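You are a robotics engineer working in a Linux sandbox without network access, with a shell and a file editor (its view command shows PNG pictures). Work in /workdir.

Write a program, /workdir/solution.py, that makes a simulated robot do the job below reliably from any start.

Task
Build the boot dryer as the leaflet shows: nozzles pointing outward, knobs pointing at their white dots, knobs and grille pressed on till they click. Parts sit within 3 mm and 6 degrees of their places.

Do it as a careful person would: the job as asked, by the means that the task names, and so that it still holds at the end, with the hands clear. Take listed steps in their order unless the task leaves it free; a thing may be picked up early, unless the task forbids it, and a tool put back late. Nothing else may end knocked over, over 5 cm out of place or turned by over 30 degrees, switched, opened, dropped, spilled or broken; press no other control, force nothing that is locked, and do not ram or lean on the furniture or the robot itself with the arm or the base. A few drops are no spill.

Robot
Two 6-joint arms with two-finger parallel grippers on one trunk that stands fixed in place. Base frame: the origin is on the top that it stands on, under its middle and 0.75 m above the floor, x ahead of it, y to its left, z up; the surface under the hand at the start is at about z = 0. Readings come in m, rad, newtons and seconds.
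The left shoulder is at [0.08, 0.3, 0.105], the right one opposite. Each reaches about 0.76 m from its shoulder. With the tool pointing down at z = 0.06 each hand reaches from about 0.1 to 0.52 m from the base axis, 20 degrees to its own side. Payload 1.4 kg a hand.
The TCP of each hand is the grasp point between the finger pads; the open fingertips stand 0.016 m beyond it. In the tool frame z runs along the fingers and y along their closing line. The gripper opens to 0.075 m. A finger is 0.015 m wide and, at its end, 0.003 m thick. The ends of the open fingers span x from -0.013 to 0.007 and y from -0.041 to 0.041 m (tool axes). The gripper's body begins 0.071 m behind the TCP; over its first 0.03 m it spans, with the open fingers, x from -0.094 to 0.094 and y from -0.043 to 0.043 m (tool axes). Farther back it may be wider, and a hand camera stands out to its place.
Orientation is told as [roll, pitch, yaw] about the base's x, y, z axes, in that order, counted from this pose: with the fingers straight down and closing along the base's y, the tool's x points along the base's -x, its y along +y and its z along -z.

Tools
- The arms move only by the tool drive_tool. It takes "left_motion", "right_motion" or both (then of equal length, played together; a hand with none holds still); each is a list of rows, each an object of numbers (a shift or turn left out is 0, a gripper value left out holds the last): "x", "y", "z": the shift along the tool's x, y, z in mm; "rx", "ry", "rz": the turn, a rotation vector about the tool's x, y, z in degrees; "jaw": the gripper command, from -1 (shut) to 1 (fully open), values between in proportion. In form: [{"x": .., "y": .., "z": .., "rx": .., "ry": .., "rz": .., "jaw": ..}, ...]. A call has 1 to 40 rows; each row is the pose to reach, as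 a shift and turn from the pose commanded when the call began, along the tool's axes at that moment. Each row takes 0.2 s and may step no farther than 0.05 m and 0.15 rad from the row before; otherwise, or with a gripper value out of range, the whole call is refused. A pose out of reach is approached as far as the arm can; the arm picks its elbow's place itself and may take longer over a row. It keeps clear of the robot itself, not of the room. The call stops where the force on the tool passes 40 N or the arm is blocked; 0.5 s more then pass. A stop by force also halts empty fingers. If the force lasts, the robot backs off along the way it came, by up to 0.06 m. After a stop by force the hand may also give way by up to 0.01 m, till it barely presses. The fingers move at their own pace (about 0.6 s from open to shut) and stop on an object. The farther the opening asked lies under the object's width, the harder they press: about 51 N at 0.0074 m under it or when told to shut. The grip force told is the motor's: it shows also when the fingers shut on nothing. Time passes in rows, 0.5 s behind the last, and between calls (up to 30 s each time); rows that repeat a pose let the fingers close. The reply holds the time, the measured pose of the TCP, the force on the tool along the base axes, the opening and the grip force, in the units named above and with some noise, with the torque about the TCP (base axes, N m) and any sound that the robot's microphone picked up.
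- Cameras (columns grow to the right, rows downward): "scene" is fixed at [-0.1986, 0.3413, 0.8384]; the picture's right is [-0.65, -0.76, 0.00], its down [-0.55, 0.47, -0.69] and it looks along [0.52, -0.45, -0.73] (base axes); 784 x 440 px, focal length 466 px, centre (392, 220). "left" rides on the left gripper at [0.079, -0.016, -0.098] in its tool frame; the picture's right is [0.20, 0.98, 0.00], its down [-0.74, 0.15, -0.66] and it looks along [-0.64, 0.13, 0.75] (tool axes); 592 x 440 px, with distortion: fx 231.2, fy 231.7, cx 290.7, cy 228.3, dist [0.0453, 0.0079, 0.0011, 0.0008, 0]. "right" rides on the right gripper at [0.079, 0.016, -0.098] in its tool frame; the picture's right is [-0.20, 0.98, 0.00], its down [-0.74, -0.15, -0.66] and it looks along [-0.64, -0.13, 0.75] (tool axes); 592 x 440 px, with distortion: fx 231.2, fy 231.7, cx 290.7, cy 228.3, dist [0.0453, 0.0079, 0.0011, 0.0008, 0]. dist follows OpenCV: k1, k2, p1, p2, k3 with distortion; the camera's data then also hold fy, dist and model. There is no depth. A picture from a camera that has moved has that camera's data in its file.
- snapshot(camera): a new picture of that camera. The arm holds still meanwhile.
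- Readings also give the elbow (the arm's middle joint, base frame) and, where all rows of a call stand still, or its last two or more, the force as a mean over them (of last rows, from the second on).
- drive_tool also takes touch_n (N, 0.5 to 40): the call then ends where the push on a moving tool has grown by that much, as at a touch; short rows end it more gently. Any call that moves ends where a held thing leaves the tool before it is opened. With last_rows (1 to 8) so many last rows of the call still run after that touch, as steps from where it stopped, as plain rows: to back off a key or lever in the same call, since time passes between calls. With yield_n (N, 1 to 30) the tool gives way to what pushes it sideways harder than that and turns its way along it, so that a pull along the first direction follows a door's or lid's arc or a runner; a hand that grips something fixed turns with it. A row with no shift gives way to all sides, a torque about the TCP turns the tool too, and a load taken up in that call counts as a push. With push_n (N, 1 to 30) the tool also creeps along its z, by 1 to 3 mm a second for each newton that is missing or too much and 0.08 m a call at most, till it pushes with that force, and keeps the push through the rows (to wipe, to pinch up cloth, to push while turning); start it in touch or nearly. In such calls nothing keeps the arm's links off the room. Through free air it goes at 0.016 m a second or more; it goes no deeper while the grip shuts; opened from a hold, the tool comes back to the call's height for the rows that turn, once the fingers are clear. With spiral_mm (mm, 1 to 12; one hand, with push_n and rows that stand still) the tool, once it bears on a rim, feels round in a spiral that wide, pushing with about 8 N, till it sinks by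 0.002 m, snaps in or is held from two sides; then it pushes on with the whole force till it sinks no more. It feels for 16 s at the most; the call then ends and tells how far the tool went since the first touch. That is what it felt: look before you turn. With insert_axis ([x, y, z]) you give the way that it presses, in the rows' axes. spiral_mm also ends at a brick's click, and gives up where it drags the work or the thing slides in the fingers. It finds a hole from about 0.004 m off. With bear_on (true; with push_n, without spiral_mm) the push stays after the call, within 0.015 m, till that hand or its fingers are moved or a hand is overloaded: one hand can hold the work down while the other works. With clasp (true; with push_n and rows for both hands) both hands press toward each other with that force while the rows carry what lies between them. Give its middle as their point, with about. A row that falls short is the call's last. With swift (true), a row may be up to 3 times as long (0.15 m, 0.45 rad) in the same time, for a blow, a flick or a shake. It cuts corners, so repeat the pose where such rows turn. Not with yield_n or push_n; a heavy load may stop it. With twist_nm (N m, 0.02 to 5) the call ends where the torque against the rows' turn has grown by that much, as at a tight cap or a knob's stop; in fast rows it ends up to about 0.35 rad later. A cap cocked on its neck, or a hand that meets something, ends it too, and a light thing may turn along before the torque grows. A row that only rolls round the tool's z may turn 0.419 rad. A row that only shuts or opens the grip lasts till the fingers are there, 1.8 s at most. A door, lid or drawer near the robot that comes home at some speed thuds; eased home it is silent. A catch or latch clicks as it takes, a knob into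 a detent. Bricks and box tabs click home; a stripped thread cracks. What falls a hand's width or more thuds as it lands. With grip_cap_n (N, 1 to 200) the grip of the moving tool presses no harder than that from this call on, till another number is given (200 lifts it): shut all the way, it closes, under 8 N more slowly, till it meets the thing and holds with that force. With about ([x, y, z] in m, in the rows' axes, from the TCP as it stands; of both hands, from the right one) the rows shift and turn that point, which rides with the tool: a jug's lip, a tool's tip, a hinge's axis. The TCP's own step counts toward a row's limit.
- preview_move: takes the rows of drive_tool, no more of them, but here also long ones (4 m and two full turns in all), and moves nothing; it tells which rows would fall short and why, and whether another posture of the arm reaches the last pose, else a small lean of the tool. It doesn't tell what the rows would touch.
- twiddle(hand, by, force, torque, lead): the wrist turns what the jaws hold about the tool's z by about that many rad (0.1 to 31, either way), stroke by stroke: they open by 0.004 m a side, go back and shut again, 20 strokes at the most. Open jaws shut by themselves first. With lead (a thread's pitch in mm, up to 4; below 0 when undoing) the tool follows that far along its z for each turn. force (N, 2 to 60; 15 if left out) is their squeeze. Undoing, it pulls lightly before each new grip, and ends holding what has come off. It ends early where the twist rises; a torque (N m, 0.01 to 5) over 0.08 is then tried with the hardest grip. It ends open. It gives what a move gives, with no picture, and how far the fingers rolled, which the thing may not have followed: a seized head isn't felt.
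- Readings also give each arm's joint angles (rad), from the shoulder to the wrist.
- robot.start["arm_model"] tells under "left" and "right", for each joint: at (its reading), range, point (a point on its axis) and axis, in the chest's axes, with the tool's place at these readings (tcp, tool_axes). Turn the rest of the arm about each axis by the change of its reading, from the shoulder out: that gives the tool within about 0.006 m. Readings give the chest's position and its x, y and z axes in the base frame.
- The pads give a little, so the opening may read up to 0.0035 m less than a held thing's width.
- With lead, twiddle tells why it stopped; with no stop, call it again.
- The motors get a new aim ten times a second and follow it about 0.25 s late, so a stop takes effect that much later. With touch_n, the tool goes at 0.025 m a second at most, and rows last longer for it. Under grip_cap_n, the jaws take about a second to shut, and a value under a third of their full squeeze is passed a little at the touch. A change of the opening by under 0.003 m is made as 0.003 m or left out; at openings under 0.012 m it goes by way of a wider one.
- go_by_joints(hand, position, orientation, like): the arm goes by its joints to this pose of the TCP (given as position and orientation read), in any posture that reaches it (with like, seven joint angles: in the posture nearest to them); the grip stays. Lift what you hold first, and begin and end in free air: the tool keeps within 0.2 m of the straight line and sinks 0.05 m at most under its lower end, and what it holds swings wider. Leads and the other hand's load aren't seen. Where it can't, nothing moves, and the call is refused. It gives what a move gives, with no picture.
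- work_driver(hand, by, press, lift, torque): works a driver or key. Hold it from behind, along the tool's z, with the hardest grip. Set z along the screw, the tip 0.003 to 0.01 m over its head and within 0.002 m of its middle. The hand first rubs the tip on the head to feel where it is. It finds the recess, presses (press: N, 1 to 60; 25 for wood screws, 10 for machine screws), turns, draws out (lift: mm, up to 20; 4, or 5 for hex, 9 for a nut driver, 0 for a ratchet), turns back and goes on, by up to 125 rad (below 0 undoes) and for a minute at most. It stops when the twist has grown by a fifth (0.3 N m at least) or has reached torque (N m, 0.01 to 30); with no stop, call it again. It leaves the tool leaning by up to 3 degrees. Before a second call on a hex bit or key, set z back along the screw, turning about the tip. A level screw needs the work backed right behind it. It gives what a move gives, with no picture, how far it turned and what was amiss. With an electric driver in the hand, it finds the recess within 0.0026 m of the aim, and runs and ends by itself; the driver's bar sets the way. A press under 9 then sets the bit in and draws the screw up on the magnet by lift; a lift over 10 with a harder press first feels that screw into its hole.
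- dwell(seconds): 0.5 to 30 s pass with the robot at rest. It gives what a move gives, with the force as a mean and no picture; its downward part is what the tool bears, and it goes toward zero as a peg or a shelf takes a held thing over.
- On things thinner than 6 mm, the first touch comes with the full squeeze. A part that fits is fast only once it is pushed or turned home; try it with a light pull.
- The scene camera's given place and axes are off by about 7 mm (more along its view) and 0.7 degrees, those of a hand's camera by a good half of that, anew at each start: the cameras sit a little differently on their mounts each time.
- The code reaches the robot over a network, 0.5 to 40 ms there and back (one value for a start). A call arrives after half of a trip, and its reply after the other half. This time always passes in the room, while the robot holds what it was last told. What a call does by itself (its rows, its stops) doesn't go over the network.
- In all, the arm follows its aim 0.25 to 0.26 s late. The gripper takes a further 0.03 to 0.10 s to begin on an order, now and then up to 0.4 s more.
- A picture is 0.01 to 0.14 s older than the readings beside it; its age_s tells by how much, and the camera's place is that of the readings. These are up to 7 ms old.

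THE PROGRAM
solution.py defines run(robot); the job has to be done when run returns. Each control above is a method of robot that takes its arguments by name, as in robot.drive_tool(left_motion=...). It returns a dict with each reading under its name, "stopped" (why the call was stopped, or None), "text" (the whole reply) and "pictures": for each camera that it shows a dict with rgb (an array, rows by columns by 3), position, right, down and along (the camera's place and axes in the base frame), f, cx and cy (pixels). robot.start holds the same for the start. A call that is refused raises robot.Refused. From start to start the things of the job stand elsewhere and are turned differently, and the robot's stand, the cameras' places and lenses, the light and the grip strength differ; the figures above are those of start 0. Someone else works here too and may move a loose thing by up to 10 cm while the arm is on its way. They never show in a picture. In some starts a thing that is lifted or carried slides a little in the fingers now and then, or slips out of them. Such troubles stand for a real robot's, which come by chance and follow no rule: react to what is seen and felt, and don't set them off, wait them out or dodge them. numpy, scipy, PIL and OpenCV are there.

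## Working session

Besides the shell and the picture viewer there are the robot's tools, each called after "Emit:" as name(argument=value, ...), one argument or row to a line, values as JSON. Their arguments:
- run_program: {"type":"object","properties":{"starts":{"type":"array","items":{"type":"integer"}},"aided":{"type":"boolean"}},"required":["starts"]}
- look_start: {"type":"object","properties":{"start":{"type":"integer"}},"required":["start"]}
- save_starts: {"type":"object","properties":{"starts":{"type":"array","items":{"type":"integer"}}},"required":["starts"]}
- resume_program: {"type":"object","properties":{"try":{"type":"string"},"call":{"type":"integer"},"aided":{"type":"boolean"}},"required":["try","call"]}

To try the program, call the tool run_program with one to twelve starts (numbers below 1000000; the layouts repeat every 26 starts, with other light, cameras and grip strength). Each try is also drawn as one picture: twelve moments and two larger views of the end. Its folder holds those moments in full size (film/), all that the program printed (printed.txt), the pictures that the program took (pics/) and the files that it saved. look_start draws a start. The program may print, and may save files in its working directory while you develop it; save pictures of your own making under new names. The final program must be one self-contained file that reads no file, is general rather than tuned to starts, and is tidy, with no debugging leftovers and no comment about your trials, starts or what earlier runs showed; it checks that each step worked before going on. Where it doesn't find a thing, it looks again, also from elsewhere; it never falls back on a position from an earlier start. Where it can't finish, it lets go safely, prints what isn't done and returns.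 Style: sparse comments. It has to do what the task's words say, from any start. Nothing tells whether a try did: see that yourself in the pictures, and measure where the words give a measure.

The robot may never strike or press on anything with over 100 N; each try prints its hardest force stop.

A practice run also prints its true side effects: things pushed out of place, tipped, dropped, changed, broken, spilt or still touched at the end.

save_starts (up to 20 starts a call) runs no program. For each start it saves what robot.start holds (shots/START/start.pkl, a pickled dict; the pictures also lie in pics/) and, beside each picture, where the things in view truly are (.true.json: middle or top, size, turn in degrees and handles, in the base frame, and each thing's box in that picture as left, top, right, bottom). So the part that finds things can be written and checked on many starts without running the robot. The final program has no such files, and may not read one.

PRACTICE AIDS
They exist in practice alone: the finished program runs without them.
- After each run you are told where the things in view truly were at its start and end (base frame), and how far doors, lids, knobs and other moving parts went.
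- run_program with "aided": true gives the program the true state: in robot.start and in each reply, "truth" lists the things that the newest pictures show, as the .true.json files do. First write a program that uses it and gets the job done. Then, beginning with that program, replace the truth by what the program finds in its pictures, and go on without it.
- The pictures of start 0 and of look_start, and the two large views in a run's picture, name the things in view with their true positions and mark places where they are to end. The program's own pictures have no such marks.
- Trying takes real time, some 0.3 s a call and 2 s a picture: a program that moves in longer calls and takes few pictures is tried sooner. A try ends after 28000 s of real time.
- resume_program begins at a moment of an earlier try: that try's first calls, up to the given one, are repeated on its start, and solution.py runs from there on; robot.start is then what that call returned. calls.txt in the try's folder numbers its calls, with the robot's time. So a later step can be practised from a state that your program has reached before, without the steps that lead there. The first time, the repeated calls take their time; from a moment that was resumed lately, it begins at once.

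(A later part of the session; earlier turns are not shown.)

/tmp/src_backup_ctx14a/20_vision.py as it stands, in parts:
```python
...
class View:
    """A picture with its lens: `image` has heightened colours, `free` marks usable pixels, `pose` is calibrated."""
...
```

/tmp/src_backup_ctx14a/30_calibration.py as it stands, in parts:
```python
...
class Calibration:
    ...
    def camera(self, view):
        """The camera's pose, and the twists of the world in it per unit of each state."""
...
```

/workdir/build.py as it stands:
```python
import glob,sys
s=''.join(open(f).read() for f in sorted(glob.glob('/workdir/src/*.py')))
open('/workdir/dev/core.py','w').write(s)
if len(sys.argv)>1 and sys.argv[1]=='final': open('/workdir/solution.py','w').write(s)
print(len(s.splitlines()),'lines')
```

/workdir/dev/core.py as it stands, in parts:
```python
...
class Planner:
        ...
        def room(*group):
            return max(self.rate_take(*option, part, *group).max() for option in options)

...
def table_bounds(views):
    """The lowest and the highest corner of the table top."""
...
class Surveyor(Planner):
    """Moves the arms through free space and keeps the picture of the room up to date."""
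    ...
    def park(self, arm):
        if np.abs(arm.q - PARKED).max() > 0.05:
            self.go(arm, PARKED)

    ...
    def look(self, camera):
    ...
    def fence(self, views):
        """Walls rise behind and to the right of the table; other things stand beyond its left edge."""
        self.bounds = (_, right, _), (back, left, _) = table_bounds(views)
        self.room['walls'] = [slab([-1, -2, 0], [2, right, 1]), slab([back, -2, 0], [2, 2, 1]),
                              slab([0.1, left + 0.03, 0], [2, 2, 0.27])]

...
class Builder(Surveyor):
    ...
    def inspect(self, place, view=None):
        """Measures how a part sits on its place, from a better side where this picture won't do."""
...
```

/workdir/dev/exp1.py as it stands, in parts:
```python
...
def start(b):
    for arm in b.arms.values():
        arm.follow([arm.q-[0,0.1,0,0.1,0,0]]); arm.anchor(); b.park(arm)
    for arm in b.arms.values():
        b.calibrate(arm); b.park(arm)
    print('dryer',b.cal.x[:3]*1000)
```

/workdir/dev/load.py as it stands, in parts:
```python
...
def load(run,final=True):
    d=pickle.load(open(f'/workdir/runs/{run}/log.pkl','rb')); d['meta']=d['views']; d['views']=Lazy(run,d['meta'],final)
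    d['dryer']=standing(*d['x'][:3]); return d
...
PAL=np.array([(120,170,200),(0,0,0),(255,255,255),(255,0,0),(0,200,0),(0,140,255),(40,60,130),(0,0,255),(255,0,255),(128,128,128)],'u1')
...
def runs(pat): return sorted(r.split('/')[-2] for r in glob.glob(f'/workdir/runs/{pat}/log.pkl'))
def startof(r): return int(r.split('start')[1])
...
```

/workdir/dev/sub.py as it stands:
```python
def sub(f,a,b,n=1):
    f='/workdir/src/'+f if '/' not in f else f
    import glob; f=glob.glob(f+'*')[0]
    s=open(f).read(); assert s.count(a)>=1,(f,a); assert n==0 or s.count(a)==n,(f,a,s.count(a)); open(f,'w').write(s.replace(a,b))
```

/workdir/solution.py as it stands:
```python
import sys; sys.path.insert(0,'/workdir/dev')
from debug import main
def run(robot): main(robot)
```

```bash
cd /workdir; echo '{}' > dev/config.json; cat runs/045_start278/debug.txt; cat runs/045_start278/calls.txt | cut -c1-150; cd dev; python3 - <<'EOF'
from load import *
np.set_printoptions(precision=3,suppress=True)
for r in ('045_start278','044_start252'):
    d=load(r); print(d['bounds']); print([(m['hand'],m['q']) for m in d['moves'][:3]])
v=load('045_start278',False)['views'][0]
cv2.imwrite('/workdir/v/a.png',np.vstack([v.rgb[...,::-1],PAL[v.labels]]))
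EOF
for s in 272 273 274 279; do echo "== $s"; grep "^!!" ../runs/045_start$s/debug.txt | cut -c4-60 | tr '\n' '|'; echo; done
```

```text
/workdir/runs/045_start278 ['ced@', 'gri@', 'hea@', 'dri@', 'air@', 'ext@', 'boo@']
!! 10:F there is no free path@go
1 0.1 s snapshot
2 1.0 s go_by_joints
3 2.4 s drive_tool
4 3.1 s go_by_joints
5 4.5 s drive_tool
6 6.9 s drive_tool
7 8.4 s drive_tool
8 10.0 s drive_tool
[[-0.085 -0.365  0.   ]
 [ 0.73   0.68   0.   ]]
[('left', array([-0.009,  0.184,  1.326,  1.382,  0.008, -0.014])), ('right', array([ 0.012,  0.191,  1.289,  1.42 , -0.01 ,  0.016])), ('left', array([-0.008, -0.713,  1.753,  1.157, -0.008, -0.011]))]
[[-0.09  -0.495  0.   ]
 [ 0.71   0.675  0.   ]]
[('left', array([-0.007,  0.184,  1.322,  1.384,  0.01 , -0.013])), ('right', array([ 0.006,  0.199,  1.28 ,  1.432, -0.011,  0.015])), ('left', array([-0.018, -0.711,  1.747,  1.162, -0.013, -0.015]))]
== 272
171:DROP ced@ gap 0 #34|174:lose cedar block in feel|174:F k slipped out of the fingers@enter|239:DROP fil^ gap 0 #45|239:lose filter in feel|239:F r slipped out of the fingers@look_held|315:DROP gri@ gap 58 #57|326:jam gril|328:held grille #57 True [  0.4   1.1 -10.2  -0.3  -0.8  |375:DROP hea^ gap 0 #63|375:lose heat knob in feel|375:F b slipped out of the fingers@look_held|410:replan heat knob|458:held heat knob #71 True [ 11.5  -2.1   9.9  -7.3 -35.|463:F om to set the heat knob down@put_down|472:F om to set the heat knob down@put_down|476:F om to set the heat knob down@put_down|481:F om to set the heat knob down@put_down|485:STOP  the force on the tool changed by as muc|489:lose heat knob in put_away|535:replan heat knob|568:replan heat knob|590:replan heat knob|649:jam time|674:jam time|700:jam time|725:jam time|727:F he timer knob does not go on@carry|800:jam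 time|826:jam time|851:jam time|876:jam time|878:F he timer knob does not go on@carry|922:F not get round the timer knob@g|963:lose heat knob in advance|1045:held heat knob #137 True [-4.2 -0.1 -2.4 -0.   6.9 -|1084:replan heat knob|1115:replan heat knob|1115:lose heat knob in advance|1163:replan heat knob|1233:DROP dri@ gap 0 #161|1238:lose drip cup in feel|1238:F p slipped out of the fingers@enter|1387:unseen drip cup in approach #182|1456:DROP air^ gap 37 #190|1456:held air tube #190 True [ -1.    2.8 -21.6   2.2  -0|1737:off boot z-0 a40|1768:F ot get round the boot nozzle@g|1944:DROP sho@ gap 36 #253|1956:jam shoe|1958:held shoe nozzle #253 True [  1.3  -0.6 -19.8  -0.4 |1982:off shoe z1 a-38|
== 273
189:DROP ced^ gap 39 #32|189:held cedar block #32 True [ 0.1  3.5 -9.2 -2.   0.2  |272:DROP gri^ gap 0 #45|272:lose grille in feel|272:F e slipped out of the fingers@look_held|417:DROP tim@ gap 31 #63|426:jam time|428:held timer knob #63 True [ 0.  -0.6 -9.1 -2.3  0.2 -0|439:GUARD g|443:GUARD g|448:GUARD g|449:nothome time|464:GUARD g|509:DROP dri^ gap 0 #70|509:lose drip cup in feel|509:F p slipped out of the fingers@look_held|815:held air tube #110 True [ 0.2  0.7 -3.1 -0.1 -0.2 -0.|922:DROP ext@ gap 36 #124|932:jam exte|934:held extension #124 True [  1.2   0.2 -22.3   0.3  -0|1106:DROP boo^ gap 36 #142|1106:held boot nozzle #142 True [ -0.7  -0.2 -27.9  -0.3 |1120:off boot z-2 a61|1153:off boot z-1 a20|1333:off shoe z1 a-63|1378:off shoe z1 a-12|
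== 274
211:DROP fil@ gap 0 #39|218:lose filter in feel|218:F r slipped out of the fingers@enter|349:DROP hea@ gap 25 #57|362:jam heat|364:held heat knob #57 True [ 0.1  0.4 -8.7  1.7 -0.5 -1.|382:off heat z1 a-3|428:DROP tim^ gap 0 #68|428:lose timer knob in feel|428:F b slipped out of the fingers@look_held|470:unseen timer knob in approach #72|470:lose timer knob in approach|472:replan timer knob|510:unseen timer knob in approach #77|510:lose timer knob in approach|512:replan timer knob|597:STOP  the held thing left the tool; the comma|597:lose drip cup in feel|597:F p slipped out of the fingers@go|792:lose drip cup in grasp|792:F  grip on the drip cup missed@g|830:replan drip cup|868:held drip cup #123 True [ 6.   3.5 -0.1  1.2 -2.1  0.|1006:DROP air@ gap 36 #142|1017:jam air |1020:held air tube #142 True [ -0.1   0.6 -17.6   0.5  -0|1198:DROP ext^ gap 36 #166|1198:held extension #166 True [  0.1  -0.3 -25.4   0.4  -|1296:DROP boo@ gap 36 #179|1310:jam boot|1312:held boot nozzle #179 True [ -0.6   0.1 -19.9   0.1 |1333:off boot z-1 a70|1413:STOP  the held thing left the tool; the comma|1413:lose boot nozzle in feel|1413:F e slipped out of the fingers@go|1475:held boot nozzle #197 False [0. 0. 0. 0. 0. 0.]|1535:STOP  the held thing left the tool; the comma|1535:lose shoe nozzle in feel|1535:F e slipped out of the fingers@go|1597:DROP sho^ gap 0 #210|1597:lose shoe nozzle in feel|1597:F e slipped out of the fingers@look_held|1648:STOP  the held thing left the tool; the comma|1648:lose shoe nozzle in feel|1648:F e slipped out of the fingers@look_held|1802:lose shoe nozzle in advance|1824:lose shoe nozzle in advance|1859:lose shoe nozzle in advance|1891:SKIP shoe nozzle|
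== 279
163:DROP ced^ gap 0 #32|163:lose cedar block in feel|163:F k slipped out of the fingers@look_held|247:DROP fil@ gap 0 #44|250:lose filter in feel|250:F r slipped out of the fingers@enter|290:lose filter in grasp|290:F he grip on the filter missed@g|379:DROP gri^ gap 0 #62|379:lose grille in feel|379:F e slipped out of the fingers@look_held|530:DROP tim@ gap 31 #80|542:jam time|544:held timer knob #80 True [-0.  -1.6 -7.  -1.3  0.2  1|564:jam time|584:unseen timer knob in inspect #82|627:DROP dri^ gap 0 #88|627:lose drip cup in feel|627:F p slipped out of the fingers@look_held|839:DROP air@ gap 36 #118|852:jam air |855:held air tube #118 True [ -0.5  -0.7 -18.6  -0.4  -0.|1202:off boot z-1 a-49|1377:DROP sho@ gap 36 #184|1400:nothome shoe|1403:held shoe nozzle #184 True [ -2.2   0.3 -14.4   0.3 |
```

View /workdir/v/a.png

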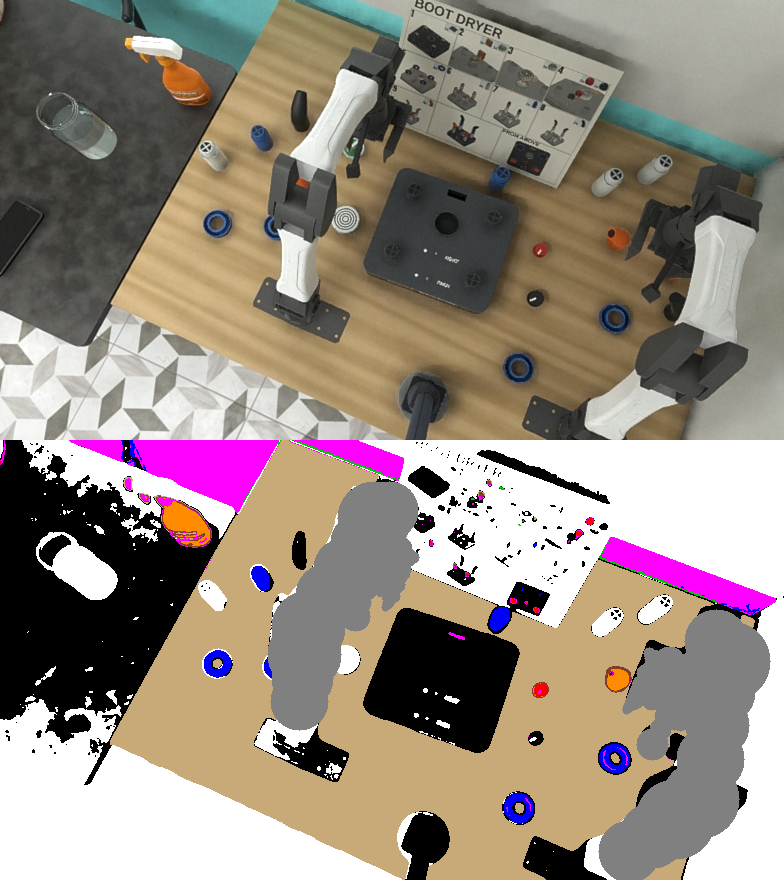

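```bash
cd /workdir; grep -n "def fence" -A30 /tmp/src_backup_ctx13a/80_survey.py; cd dev; cat > t110.py <<'EOF'
from load import *
np.set_printoptions(precision=3,suppress=True)
for r in runs('04[345]_*'):
    d=load(r,False); sc=[i for i,e in enumerate(d['meta']) if e['camera']=='scene'][:2]
    plain=[]; blot=[]
    for i in sc:
        v=d['views'][i]; e=dict(d['meta'][i]); im=cv2.imread(f'/workdir/runs/{r}/v/{i}.png',-1)
        plain.append(v)
    print(r,startof(r)%26,sc,[table_bounds([v])[:,:2].ravel() for v in plain],d['bounds'][:,:2].ravel())
EOF
python3 t110.py; grep -n "def blot" -A12 ../src/20_vision.py; grep -n "def labels" -B1 -A12 ../src/20_vision.py
```

```text
216:    def fence(self, views):
217-        """Walls rise behind and to the right of the table; other things stand beyond its left edge."""
218-        self.bounds = (_, right, _), (back, left, _) = table_bounds(views)
219-        self.room['walls'] = [slab([-1, -2, 0], [2, right, 1]), slab([back, -2, 0], [2, 2, 1]),
220-                              slab([0.1, left + 0.03, 0], [2, 2, 0.27])]
221-
222-    def prepare(self):
223-        first = View('scene', self.robot.start['pictures']['scene'])
224-        self.fence([first])
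225-        self.room['unknown'] = [slab([-1, -1, 0], [1, 1, 0.1])]
226-        self.guard_leaflet()
227-        for arm in self.arms.values():
228-            arm.follow([arm.q - [0, 0.25, 0, 0, 0, 0]])
229-        for arm in self.arms.values():
230-            self.park(arm)
231-        for hand in ('right', 'left'):
232-            self.calibrate(self.arms[hand])
233-        self.park(self.arms['left'])
234-        scene = self.look('scene')
235-        if self.sight(scene):
236-            self.views.append(scene)
237-            first.pose = scene.pose
238-            self.fence([first, scene])
239-        for view in self.views:
240-            view.pose = self.calibration.camera(view)[0]
241-        found = find_leaflet(self.views, self.calibration.dryer)
242-        if found.share > 0.15:
243-            self.leaflet = found.pose
244-            self.room['leaflet'] = LEAFLET.blocks_at(found.pose)
245-
246-    def coverage(self, view, pose, cells):
043_start235 1 [16, 27] [array([-0.085, -0.585,  0.715,  0.575]), array([-0.09 , -0.59 ,  0.715,  0.575])] [-0.09  -0.59   0.71   0.575]
043_start236 2 [16, 27] [array([-0.085, -0.5  ,  0.715,  0.66 ]), array([-0.09 , -0.485,  0.71 ,  0.67 ])] [-0.09  -0.485  0.705  0.67 ]
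043_start237 3 [16, 27] [array([-0.095, -0.61 ,  0.71 ,  0.575]), array([-0.095, -0.595,  0.705,  0.58 ])] [-0.095 -0.595  0.705  0.58 ]
043_start238 4 [16, 30] [array([-0.08 , -0.6  ,  0.73 ,  0.575]), array([-0.09 , -0.59 ,  0.71 ,  0.575])] [-0.09  -0.59   0.71   0.575]
043_start239 5 [16, 27] [array([-0.1  , -0.425,  0.685,  0.71 ]), array([-0.095, -0.485,  0.71 ,  0.68 ])] [-0.095 -0.485  0.71   0.68 ]
043_start240 6 [16, 27] [array([-0.09 , -0.575,  0.715,  0.59 ]), array([-0.09 , -0.57 ,  0.715,  0.59 ])] [-0.09  -0.57   0.715  0.59 ]
043_start242 8 [16, 27] [array([-0.085, -0.79 ,  0.7  ,  0.35 ]), array([-0.09, -0.79,  0.71,  0.37])] [-0.09  -0.795  0.71   0.37 ]
043_start243 9 [16, 27] [array([-0.085, -0.77 ,  0.71 ,  0.37 ]), array([-0.09 , -0.79 ,  0.71 ,  0.365])] [-0.09  -0.79   0.71   0.375]
043_start244 10 [16, 27] [array([-0.09 , -0.705,  0.705,  0.46 ]), array([-0.085, -0.695,  0.71 ,  0.475])] [-0.085 -0.695  0.715  0.475]
043_start245 11 [16, 27] [array([-0.1  , -0.63 ,  0.665,  0.52 ]), array([-0.1  , -0.64 ,  0.665,  0.52 ])] [-0.1   -0.64   0.665  0.52 ]
044_start246 12 [0, 18] [array([-0.085, -0.81 ,  0.725,  0.37 ]), array([-0.085, -0.81 ,  0.725,  0.37 ])] [-0.09  -0.79   0.715  0.37 ]
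044_start247 13 [0, 17] [array([-0.09 , -0.82 ,  0.715,  0.35 ]), array([-0.09 , -0.82 ,  0.715,  0.35 ])] [-0.09  -0.795  0.715  0.375]
044_start248 14 [0, 17] [array([-0.075, -0.685,  0.715,  0.465]), array([-0.075, -0.69 ,  0.72 ,  0.465])] [-0.09 -0.69  0.71  0.47]
044_start249 15 [0, 17] [array([-0.1  , -0.575,  0.59 ,  0.57 ]), array([-0.1 , -0.57,  0.59,  0.57])] [-0.1   -0.595  0.615  0.57 ]
044_start250 16 [0, 17] [array([-0.095, -0.695,  0.705,  0.475]), array([-0.09 , -0.685,  0.715,  0.475])] [-0.09  -0.695  0.715  0.475]
044_start251 17 [0, 17] [array([-0.09 , -0.795,  0.71 ,  0.35 ]), array([-0.09 , -0.795,  0.71 ,  0.35 ])] [-0.09 -0.79  0.71  0.35]
044_start252 18 [0, 17] [array([-0.1  , -0.49 ,  0.675,  0.665]), array([-0.1  , -0.485,  0.68 ,  0.665])] [-0.09  -0.495  0.71   0.675]
044_start253 19 [0, 17] [array([-0.09 , -0.485,  0.7  ,  0.69 ]), array([-0.085, -0.48 ,  0.7  ,  0.685])] [-0.09  -0.495  0.71   0.675]
044_start254 20 [0, 17] [array([-0.09 , -0.63 ,  0.715,  0.54 ]), array([-0.09 , -0.625,  0.715,  0.54 ])] [-0.095 -0.64   0.71   0.525]
044_start255 21 [0, 17] [array([-0.1  , -0.63 ,  0.67 ,  0.555]), array([-0.1  , -0.634,  0.67 ,  0.555])] [-0.1   -0.7    0.685  0.51 ]
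045_start272 12 [0, 18] [array([-0.075, -0.82 ,  0.735,  0.35 ]), array([-0.075, -0.82 ,  0.735,  0.355])] [-0.09  -0.795  0.715  0.37 ]
045_start273 13 [0, 17] [array([-0.085, -0.795,  0.71 ,  0.365]), array([-0.085, -0.795,  0.71 ,  0.365])] [-0.085 -0.795  0.715  0.37 ]
045_start274 14 [0, 17] [array([-0.095, -0.664,  0.71 ,  0.49 ]), array([-0.095, -0.66 ,  0.71 ,  0.49 ])] [-0.095 -0.69   0.715  0.48 ]
045_start278 18 [0] [array([-0.085, -0.365,  0.73 ,  0.68 ])] [-0.085 -0.365  0.73   0.68 ]
045_start279 19 [0, 17] [array([-0.085, -0.51 ,  0.735,  0.675]), array([-0.085, -0.515,  0.735,  0.675])] [-0.09  -0.495  0.71   0.675]
88:    def blot(self, centres, radii):
89-        """Marks what these balls cover as unusable."""
90-        seen = apply(inv(self.pose), centres)
91-        for (u, v), depth, r in zip(self.pixels(seen), seen[:, 2], radii):
92-            if depth > 0.12:
93-                cv2.circle(self.free, (round(u), round(v)), round((r + 0.006) * self.focal[0] / depth), 0, -1)
94-
95-    def paint(self, canvas, shape, T, value):
96-        """Fills the outline of a shape at pose T in the camera's frame."""
97-        for corners, _ in shape.solids:
98-            points = apply(T, corners)
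99-            if points[:, 2].min() > 0.005:
100-                hull = cv2.convexHull(np.rint(self.pixels(points) * 8).astype(np.int32))
38-    @cached_property
39:    def labels(self):
40-        """The colour that each pixel has."""
41-        red, green, blue = np.moveaxis(np.log(self.smooth() + 6), 2, 0)
42-        tone = np.array([red - green, blue - green, green])
43-        wood = (np.abs(tone[0] - 0.25) < 0.15) & (np.abs(tone[1] + 0.45) < 0.25)
44-        tone -= np.median(tone[:, wood], 1)[:, None, None] if wood.any() else 0
45-        cost = [sum(((layer - m) / s) ** 2 + 2 * np.log(s) for layer, m, s in zip(tone, mean, spread))
46-                for mean, spread in COLOURS.values()]
47-        labels = np.argmin(cost + [np.zeros_like(red)], 0).astype(np.uint8)
48-        return np.where(self.free, labels, LABEL['unseen']).astype(np.uint8)
49-
50-    def may_be(self, colour):
51-        """For each pixel, whether a thing of this colour could look like that."""
```

```bash
cd /workdir; sed -n '/DROP hea^/,/DROP dri@/p' runs/045_start272/debug.txt | grep -v "settle\|nudge\|sight\|text" | cut -c1-175 | head -120
```

```text
!! 375:DROP hea^ gap 0 #63
!! 375:lose heat knob in feel
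!! 375:F b slipped out of the fingers@look_held
393s detect: missing [] doubtful 12044 views [64, 65, 66] [('heat knob', [261.0, -177.0, 62.0], 74)]
393s CARRY heat knob right relay from [ 261. -177.] to [  98. -130.] yaw 12 tilt -66 w 29 score 34 keep 17 wall 376
    measure 67 approach heat knob [ 5.3  6.8 -4.3  7.8 -9.7  6.5] 0.7 44
!! 410:replan heat knob
410s CARRY heat knob left relay from [ 268. -178.] to [138. -46.] yaw 29 tilt 102 w 29 score 26 keep 17 wall 406
    measure 69 approach heat knob [ 2.4 -2.2  2.  -6.3 -4.8 -0.2] 0.75 31
    measure 70 approach heat knob [ 1.   1.5 -0.6  0.8 -0.3  0. ] 0.43 31
    grasp gap -1.5 force 55.1
    held 71 True [ 11.5  -2.1   9.9  -7.3 -35.7   0.5] 0.51 24
!! 458:held heat knob #71 True [ 11.5  -2.1   9.9  -7.3 -35.7   0.5]
    held 72 True [ 1.  -0.1  0.  -0.2 -1.2  0. ] 0.55 23
!! 463:F om to set the heat knob down@put_down
    held 73 True [-0.6  0.1  0.   0.1  0.8 -0. ] 0.55 23
!! 472:F om to set the heat knob down@put_down
    held 74 True [ 0.   0.  -0.  -0.  -0.1  0. ] 0.55 24
!! 476:F om to set the heat knob down@put_down
    held 75 True [-0.  0. -0. -0. -0.  0.] 0.56 24
!! 481:F om to set the heat knob down@put_down
!! 485:STOP  the force on the tool changed by as muc
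!! 489:lose heat knob in put_away
504s detect: missing [] doubtful 11155 views [77, 78, 79] [('heat knob', [264.0, -157.0, 57.0], 79)]
504s CARRY heat knob left relay from [ 264. -157.] to [ 135. -106.] yaw 5 tilt -30 w 29 score 21 keep 17 wall 503
    measure 80 approach heat knob [  -1.     0.8   22.  -178.2   -9.1   -6.3] 0.58 30
!! 535:replan heat knob
535s CARRY heat knob right relay from [ 253. -139.] to [  96. -122.] yaw 41 tilt -108 w 29 score 27 keep 17 wall 545
    measure 82 approach heat knob [  -3.2    1.    20.8 -178.6   -2.6  -13.7] 0.36 35
!! 568:replan heat knob
568s CARRY heat knob right relay from [ 264. -156.] to [  99. -106.] yaw 38 tilt 66 w 29 score 23 keep 17 wall 586
    measure 84 approach heat knob [   4.2   -1.    14.7 -172.7    0.1  -21.7] 0.45 33
!! 590:replan heat knob
590s CARRY timer knob right place from [ 262. -405.] to [-92.   0.] yaw 90 tilt 6 w 34 score 85 keep 17 wall 602
    measure 86 approach timer knob [ 3.1 -0.  -0.7 -0.   0.   1.5] 0.82 61
    measure 87 approach timer knob [ 0.1 -0.3  0.4  0.   0.   0. ] 0.79 61
    grasp gap -1.5 force 54.9
    held 88 True [-0.1  0.4  0.2  0.2  0.1  0.4] 0.81 40
    held 89 True [ 0.5 -0.4 -0.4  0.2  0.1 -0.7] 0.45 40
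    held 90 True [-0.2  0.2  0.3 -0.2 -0.1  0.3] 0.5 40
    held 91 True [-0.  -0.  -0.2  0.  -0.  -0.2] 0.46 40
      press 8 [-1.1  1.5  0.4] z 57.8 F [2.0, -1.0, 15.2] False
    enter False miss [ 5.6 -3.7 -8. ]
!! 649:jam time
    held 92 True [-0.2  0.2  0.  -0.  -0.1 -0.1] 0.55 40
    held 93 True [ 0.1 -0.2 -0.1  0.   0.1  0.1] 0.46 41
    held 94 True [-0.   0.3  0.   0.1  0.1 -0.1] 0.53 40
      press 8 [-1.1  1.4  0.7] z 58.1 F [2.0, -0.1, 15.7] False
    enter False miss [ 5.9 -3.4 -8.3]
!! 674:jam time
    held 95 True [-0.3  0.3 -0.3 -0.4 -0.1  2. ] 0.55 41
    held 96 True [-0.  -0.   0.1 -0.1 -0.1  0. ] 0.46 41
    held 97 True [ 0.  -0.1 -0.  -0.   0.   0.1] 0.45 42
      press 8 [-2.3  2.1  0.5] z 57.7 F [1.5, -0.8, 15.5] False
    enter False miss [ 6.  -4.1 -7.9]
!! 700:jam time
    held 98 True [ 0.   0.  -0.1  0.   0.   0.1] 0.47 41
    held 99 True [-0.   0.1  0.2  0.   0.   0. ] 0.49 41
    held 100 True [ 0.1 -0.2 -0.1 -0.1 -0.  -0.1] 0.46 41
      press 8 [-3.2  3.8  0.3] z 57.5 F [1.5, -0.3, 14.0] False
    enter False miss [ 7.3 -6.5 -7.7]
!! 725:jam time
!! 727:F he timer knob does not go on@carry
    held 101 True [-0.3  0.1  0.1 -0.1  0.   1.2] 0.8 41
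      press 4 [-0.6 -0.1 -0.1] z 8.8 F [0.0, -1.3, 10.4] False
    measure 102 put_down timer knob [-3.3  0.5 -0.4  0.   0.   2.5] 0.81 60
744s CARRY timer knob right place from [ 262. -405.] to [-92.   0.] yaw 90 tilt 12 w 34 score 83 keep 17 wall 767
    measure 104 approach timer knob [-0.1 -0.2 -0.1 -0.   0.   0.9] 0.83 61
    measure 105 approach timer knob [-0.5 -0.   0.5  0.  -0.  -0.2] 0.81 61
    grasp gap -2.1 force 55.0
    held 106 True [ 0.3  0.1 -0.2  0.2  0.1 -0.2] 0.81 41
    held 107 True [-0.2  0.3  0.5 -0.3 -0.2  0.6] 0.49 40
    held 108 True [ 0.1 -0.2 -0.3  0.  -0.  -0.4] 0.51 41
    held 109 True [-0.   0.1  0.1  0.1  0.1  0.1] 0.54 40
      press 8 [-2.5  2.2  0.3] z 58.2 F [0.7, -2.8, 14.3] False
    enter False miss [ 8.  -3.  -8.4]
!! 800:jam time
    held 110 True [-0.   0.1  0.1 -0.   0.   0.1] 0.56 41
    held 111 True [ 0.  -0.  -0.1  0.   0.   0.1] 0.55 40
    held 112 True [ 0.   0.  -0.  -0.  -0.1 -0.1] 0.55 40
      press 8 [-3.3  3.1  0.2] z 58.1 F [2.1, -0.5, 14.2] False
    enter False miss [ 6.8 -5.6 -8.3]
!! 826:jam time
    held 113 True [-0.  -0.   0.   0.   0.  -0.1] 0.56 40
    held 114 True [ 0.   0.   0.1  0.  -0.1 -0.1] 0.55 40
    held 115 True [-0.1  0.  -0.  -0.  -0.   0. ] 0.55 40
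      press 8 [-2.2  1.8  0.4] z 58.3 F [2.7, -1.2, 15.4] False
    enter False miss [ 6.1 -4.9 -8.5]
!! 851:jam time
    held 116 True [ 0.  -0.1 -0.1  0.   0.   0.1] 0.54 40
    held 117 True [ 0.1 -0.1 -0.1  0.   0.1  0.1] 0.56 40
    held 118 True [-0.1  0.1  0.1  0.1  0.1 -0.1] 0.56 40
      press 8 [-2.2  1.9  0.5] z 58.1 F [3.1, -1.3, 14.6] False
    enter False miss [ 5.8 -4.8 -8.3]
!! 876:jam time
!! 878:F he timer knob does not go on@carry
    held 119 True [ 0.2 -0.2 -0.2  0.1  0.  -0.6] 0.8 41
      press 4 [-0.3  0.2 -0.4] z 9.0 F [2.2, -1.1, 9.6] False
    measure 120 put_down timer knob [-1.8  1.1  0.1  0.  -0.   0.5] 0.82 61
895s CARRY timer knob right place from [ 259. -404.] to [-92.   0.] yaw 90 tilt 12 w 34 score 83 keep 17 wall 926
    measure 122 approach timer knob [ 0.4  0.  -0.3  0.   0.  -0.5] 0.8 61
    measure 123 approach timer knob [-0.2 -0.1  0.3  0.  -0.  -0.2] 0.82 61
!! 922:F not get round the timer knob@g
922s CARRY timer knob right place from [ 260. -404.] to [-92.   0.] yaw 90 tilt 18 w 34 score 82 keep 17 wall 947
    measure 125 approach timer knob [-0.8  0.  -0.3  0.   0.   0.1] 0.79 61
    measure 126 approach timer knob [ 0.9  0.1  0.3  0.   0.  -0.3] 0.81 61
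    grasp gap -1.1 force 54.8
    held 127 True [ 0.2 -0.2  0.4  0.2  0.   0. ] 0.84 43
    held 128 True [ 0.1 -0.1  0.  -0.2  0.1  0.5] 0.56 43
    enter True miss [ 0.2  0.1 -1.6]
      press 15 [-0.5  0.3 -0.3] z 51.4 F [-0.2, 0.1, 15.9] False
      press 25 [-0.8  0.2 -1.4] z 50.0 F [0.1, 1.0, 23.7] True
    home True miss [ 1.2 -0.3 -0.2]
    measure 129 inspect timer knob [ 0.4  1.   1.2  0.   0.  -0.5] 0.54 61
    inspect timer knob [ 0.4  1.   1.2  0.   0.  -0.5] sound True
!! 963:lose heat knob in advance
998s detect: missing [] doubtful 12082 views [131, 132, 133] [('heat knob', [251.0, -146.0, 64.0], 102)]
998s CARRY heat knob right relay from [ 251. -146.] to [129.  -5.] yaw -101 tilt 102 w 29 score 32 keep 17 wall 1067
    measure 135 approach heat knob [ 5.7  3.9  4.9  5.9 -5.   0.3] 0.67 34
    measure 136 approach heat knob [-0.6  0.1 -0.5  0.3  0.3  0. ] 0.63 34
```

```bash
cd /workdir/dev; python3 - <<'EOF'
from sub import sub
sub('80',"""        first = self.look('scene')
        self.fence([first])
        self.room['unknown']""","""        first = View('scene', self.robot.start['pictures']['scene'])
        self.room['unknown']""")
sub('80',"""            self.park(arm)
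        for hand in ('right', 'left'):""","""            self.park(arm)
        parked = self.look('scene')
        self.fence([first, parked])
        for hand in ('right', 'left'):""")
sub('80',"""        for view in [first] + self.views:
            view.pose = self.calibration.camera(view)[0]
        self.fence([first, scene])""","""        for view in [first, parked] + self.views:
            view.pose = self.calibration.camera(view)[0]
        self.fence([first, parked, scene])""")
EOF
cd ..; python3 build.py; sed -n '/^class View/,/def smooth/p' src/20_vision.py | head -40; sed -n '/def camera/,/def doubt/p' src/30_calibration.py | head -70; for s in 273 279; do sed -n '/DROP gri^/,/CARRY [ht]/p' runs/045_start$s/debug.txt | grep -v "settle\|nudge\|sight" | cut -c1-150; done; sed -n '/DROP tim@/,/CARRY drip/p' runs/045_start273/debug.txt | grep -v "settle\|nudge\|sight" | cut -c1-220
```

```text
2492 lines
class View:
    """A picture with its lens: `image` has heightened colours, `free` marks usable pixels, `pose` is calibrated."""

    def __init__(self, camera, picture):
        self.camera = camera
        self.rgb = picture['rgb']
        plain = self.smooth()
        self.image = 2.5 * plain - 1.5 * plain.mean(2, keepdims=True)
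        self.focal = np.array([picture['f'], picture.get('fy', picture['f'])])
        self.centre = np.array([picture['cx'], picture['cy']]) - 0.5
        self.dist = np.array(picture.get('dist', np.zeros(5)), float)
        self.read = shift(picture['position'])
        axes = np.array([picture['right'], picture['down'], picture['along']]).T
        self.read[:3, :3] = Rotation.from_matrix(axes).as_matrix()
        self.pose, self.q, self.way = self.read, None, None
        self.free, self.masks = np.ones(self.rgb.shape[:2], np.uint8), {}

    def smooth(self):
    def camera(self, view):
        """The camera's pose, and the twists of the world in it per unit of each state."""
        J = np.zeros((6, len(self.x)))
        k = self.START[view.camera]
        if view.camera == 'scene':
            J[:, k:k + 6] = -np.eye(6)
            return view.read @ from_twist(self.x[k:k + 6]), J
        frames = self.frames(view.camera, view.q, view.way)
        pose = frames[-1] @ self.mount(view.camera)
        back = inv(pose)
        axes = joint_twists(back, frames)
        J[:, k:k + 30] = -np.hstack([adjoint(back @ self.root(view.camera)), axes, adjoint(back @ frames[-1]),
                                     axes * self.load(view.q), axes * view.way])
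        return pose, J

    def expect(self, view, pose, on_dryer=False):
        """A thing's pose in the camera, the derivative of its twist by the state, and the arm's jitter."""
        camera, J = self.camera(view)
        T = inv(camera) @ pose
        J = adjoint(inv(T)) @ J
        if on_dryer:
            J[:, :3] = adjoint(inv(pose) @ shift(self.dryer[:3, 3]))[:, [0, 1, 5]]
        A = adjoint(inv(T) @ shift(0.12 * Z))
        return T, J, A @ self.JITTER @ A.T

    def doubt(self, hand, q):
!! 272:DROP gri^ gap 0 #45
!! 272:lose grille in feel
!! 272:F e slipped out of the fingers@look_held
291s detect: missing [] doubtful 12370 views [46, 47, 48] [('grille', [321.0, -223.0, 52.0], 0)]
291s CARRY grille right reseat from [ 321. -223.] to [30.  0.] yaw 0 tilt 12 w 60 score 85 keep 17 wall 273
    measure 49 approach grille [ 1.8 -0.3 -1.   0.1 -0.1  0. ] 0.93 212
    measure 50 approach grille [ 0.   0.2  0.1  0.1 -0.1  0. ] 0.94 212
    grasp gap -1.1 force 57.5
      press 15 [-0.3  0.  -0.8] z 50.7 F [0.0, -0.2, 15.7] False
      text ['heard: snap']
      press 25 [-0.5 -0.1 -1.9] z 48.9 F [0.7, 1.3, 23.0] True
    home True miss [ 0.7 -0.1  0.9]
    measure 51 inspect grille [ 0.2  0.5  0.   0.1 -0.   0. ] 0.94 190
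    inspect grille [ 0.2  0.5  0.   0.1 -0.   0. ] sound True
342s CARRY heat knob right place from [ 216. -452.] to [-38.   0.] yaw 90 tilt 12 w 29 score 84 keep 17 wall 312
!! 379:DROP gri^ gap 0 #62
!! 379:lose grille in feel
!! 379:F e slipped out of the fingers@look_held
397s detect: missing [] doubtful 12367 views [63, 64, 65] [('grille', [328.0, 89.0, 50.0], 0)]
397s CARRY grille left reseat from [328.  89.] to [30.  0.] yaw 0 tilt 12 w 60 score 85 keep 17 wall 342
    measure 66 approach grille [-0.1 -0.5  0.5  0.2  0.2 -0. ] 0.95 212
    measure 67 approach grille [ 0.2  0.  -0.   0.1  0.  -0. ] 0.94 212
    grasp gap -1.2 force 52.9
      press 15 [0.1 0.3 0.2] z 50.5 F [0.9, -1.9, 17.9] False
      text ['head pan, tilt: [0.199, 1.03]', 'heard: snap']
      text ['head pan, tilt: [0.199, 1.03]']
      press 25 [-0.1  0.2 -1.3] z 49.1 F [0.5, -0.2, 24.6] True
    home True miss [0.2 0.3 0.7]
    measure 68 inspect grille [-0.  -0.3 -0.4  0.1 -0.   0. ] 0.95 189
    inspect grille [-0.  -0.3 -0.4  0.1 -0.   0. ] sound True
449s CARRY heat knob left place from [359. -94.] to [-38.   0.] yaw 90 tilt 18 w 29 score 70 keep 17 wall 380
!! 417:DROP tim@ gap 31 #63
      press 8 [-1.   1.7  2. ] z 58.3 F [-0.5, -0.9, 11.7] False
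    enter False miss [ 0.9 -1.5 -8.5]
!! 426:jam time
    held 63 True [ 0.  -0.6 -9.1 -2.3  0.2 -0.6] 0.57 40
!! 428:held timer knob #63 True [ 0.  -0.6 -9.1 -2.3  0.2 -0.6]
    enter True miss [ 0.2 -0.3  0.2]
!! 439:GUARD g
      text ["right hand out of reach, approached as far as the arm can: row 9 (row 9: the arm would meet the robot's body; short by 0.006 m and 0.017 rad)"]
      press 15 [-0.6  0.4 -2.2] z 48.6 F [0.2, 2.0, 9.7] False
!! 443:GUARD g
      text ["right hand out of reach, approached as far as the arm can: row 9 (row 9: the arm would meet the robot's body; short by 0.007 m and 0.035 rad)"]
      press 25 [-0.3  0.1 -0.7] z 47.9 F [-1.3, -0.1, 13.2] False
!! 448:GUARD g
      text ["right hand out of reach, approached as far as the arm can: row 9 (row 9: the arm would meet the robot's body; short by 0.006 m and 0.017 rad)"]
      press 34 [0.1 0.3 0.2] z 48.0 F [-0.3, 0.4, 14.5] False
    home False miss [ 1.2 -1.1  1.8]
!! 449:nothome time
    held 64 True [ 0.1  0.1 -0.  -0.3 -0.  -0.1] 0.71 40
    enter True miss [-1.2  0.3 -1.1]
      press 15 [-0.5 -0.3 -1.6] z 47.9 F [-0.1, 0.2, 13.5] False
!! 464:GUARD g
      text ["right hand out of reach, approached as far as the arm can: row 10 (row 10: the arm would meet the robot's body; short by 0.009 m and 0.035 rad)", 'heard: snap']
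      press 25 [ 0.   0.1 -0.9] z 47.0 F [-3.6, 0.8, 16.6] True
    home True miss [-0.6 -0.   2.8]
    measure 65 inspect timer knob [ 0.4 -0.5 -1.8 -0.  -0.   2.2] 0.49 46
    inspect timer knob [ 0.4 -0.5 -1.8 -0.  -0.   2.2] sound True
470s CARRY drip cup right place from [ 123. -576.] to [ 68. -85.] yaw 0 tilt 0 w 60 score 81 keep 17 wall 441
```

```bash
cd /workdir; cat dev/config.json; python3 build.py final; awk 'length>120' solution.py; python3 -c "
import solution, inspect; print(inspect.getsource(solution.Surveyor.prepare))"; grep -n "open(\|pickle\|print(" solution.py; cp solution.py /tmp/solution_final_b.py; rm -rf /tmp/src_backup_ctx14b; cp -r src /tmp/src_backup_ctx14b
```

```text
{}
2492 lines
    def prepare(self):
        first = View('scene', self.robot.start['pictures']['scene'])
        self.room['unknown'] = [slab([-1, -1, 0], [1, 1, 0.1])]
        self.guard_leaflet()
        for arm in self.arms.values():
            arm.follow([arm.q - [0, 0.25, 0, 0, 0, 0]])
        for arm in self.arms.values():
            self.park(arm)
        parked = self.look('scene')
        self.fence([first, parked])
        for hand in ('right', 'left'):
            self.calibrate(self.arms[hand])
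        self.park(self.arms['left'])
        scene = self.look('scene')
        if self.sight(scene) or self.sight(first):
            self.views.append(scene)
        for view in [first, parked] + self.views:
            view.pose = self.calibration.camera(view)[0]
        self.fence([first, parked, scene])
        found = find_leaflet(self.views, self.calibration.dryer)
        if found.share > 0.15:
            self.leaflet = found.pose
            self.room['leaflet'] = LEAFLET.blocks_at(found.pose)

2486:        print('Stopped because', failure)
2492:        print('Not properly fitted:', ', '.join(left))
```

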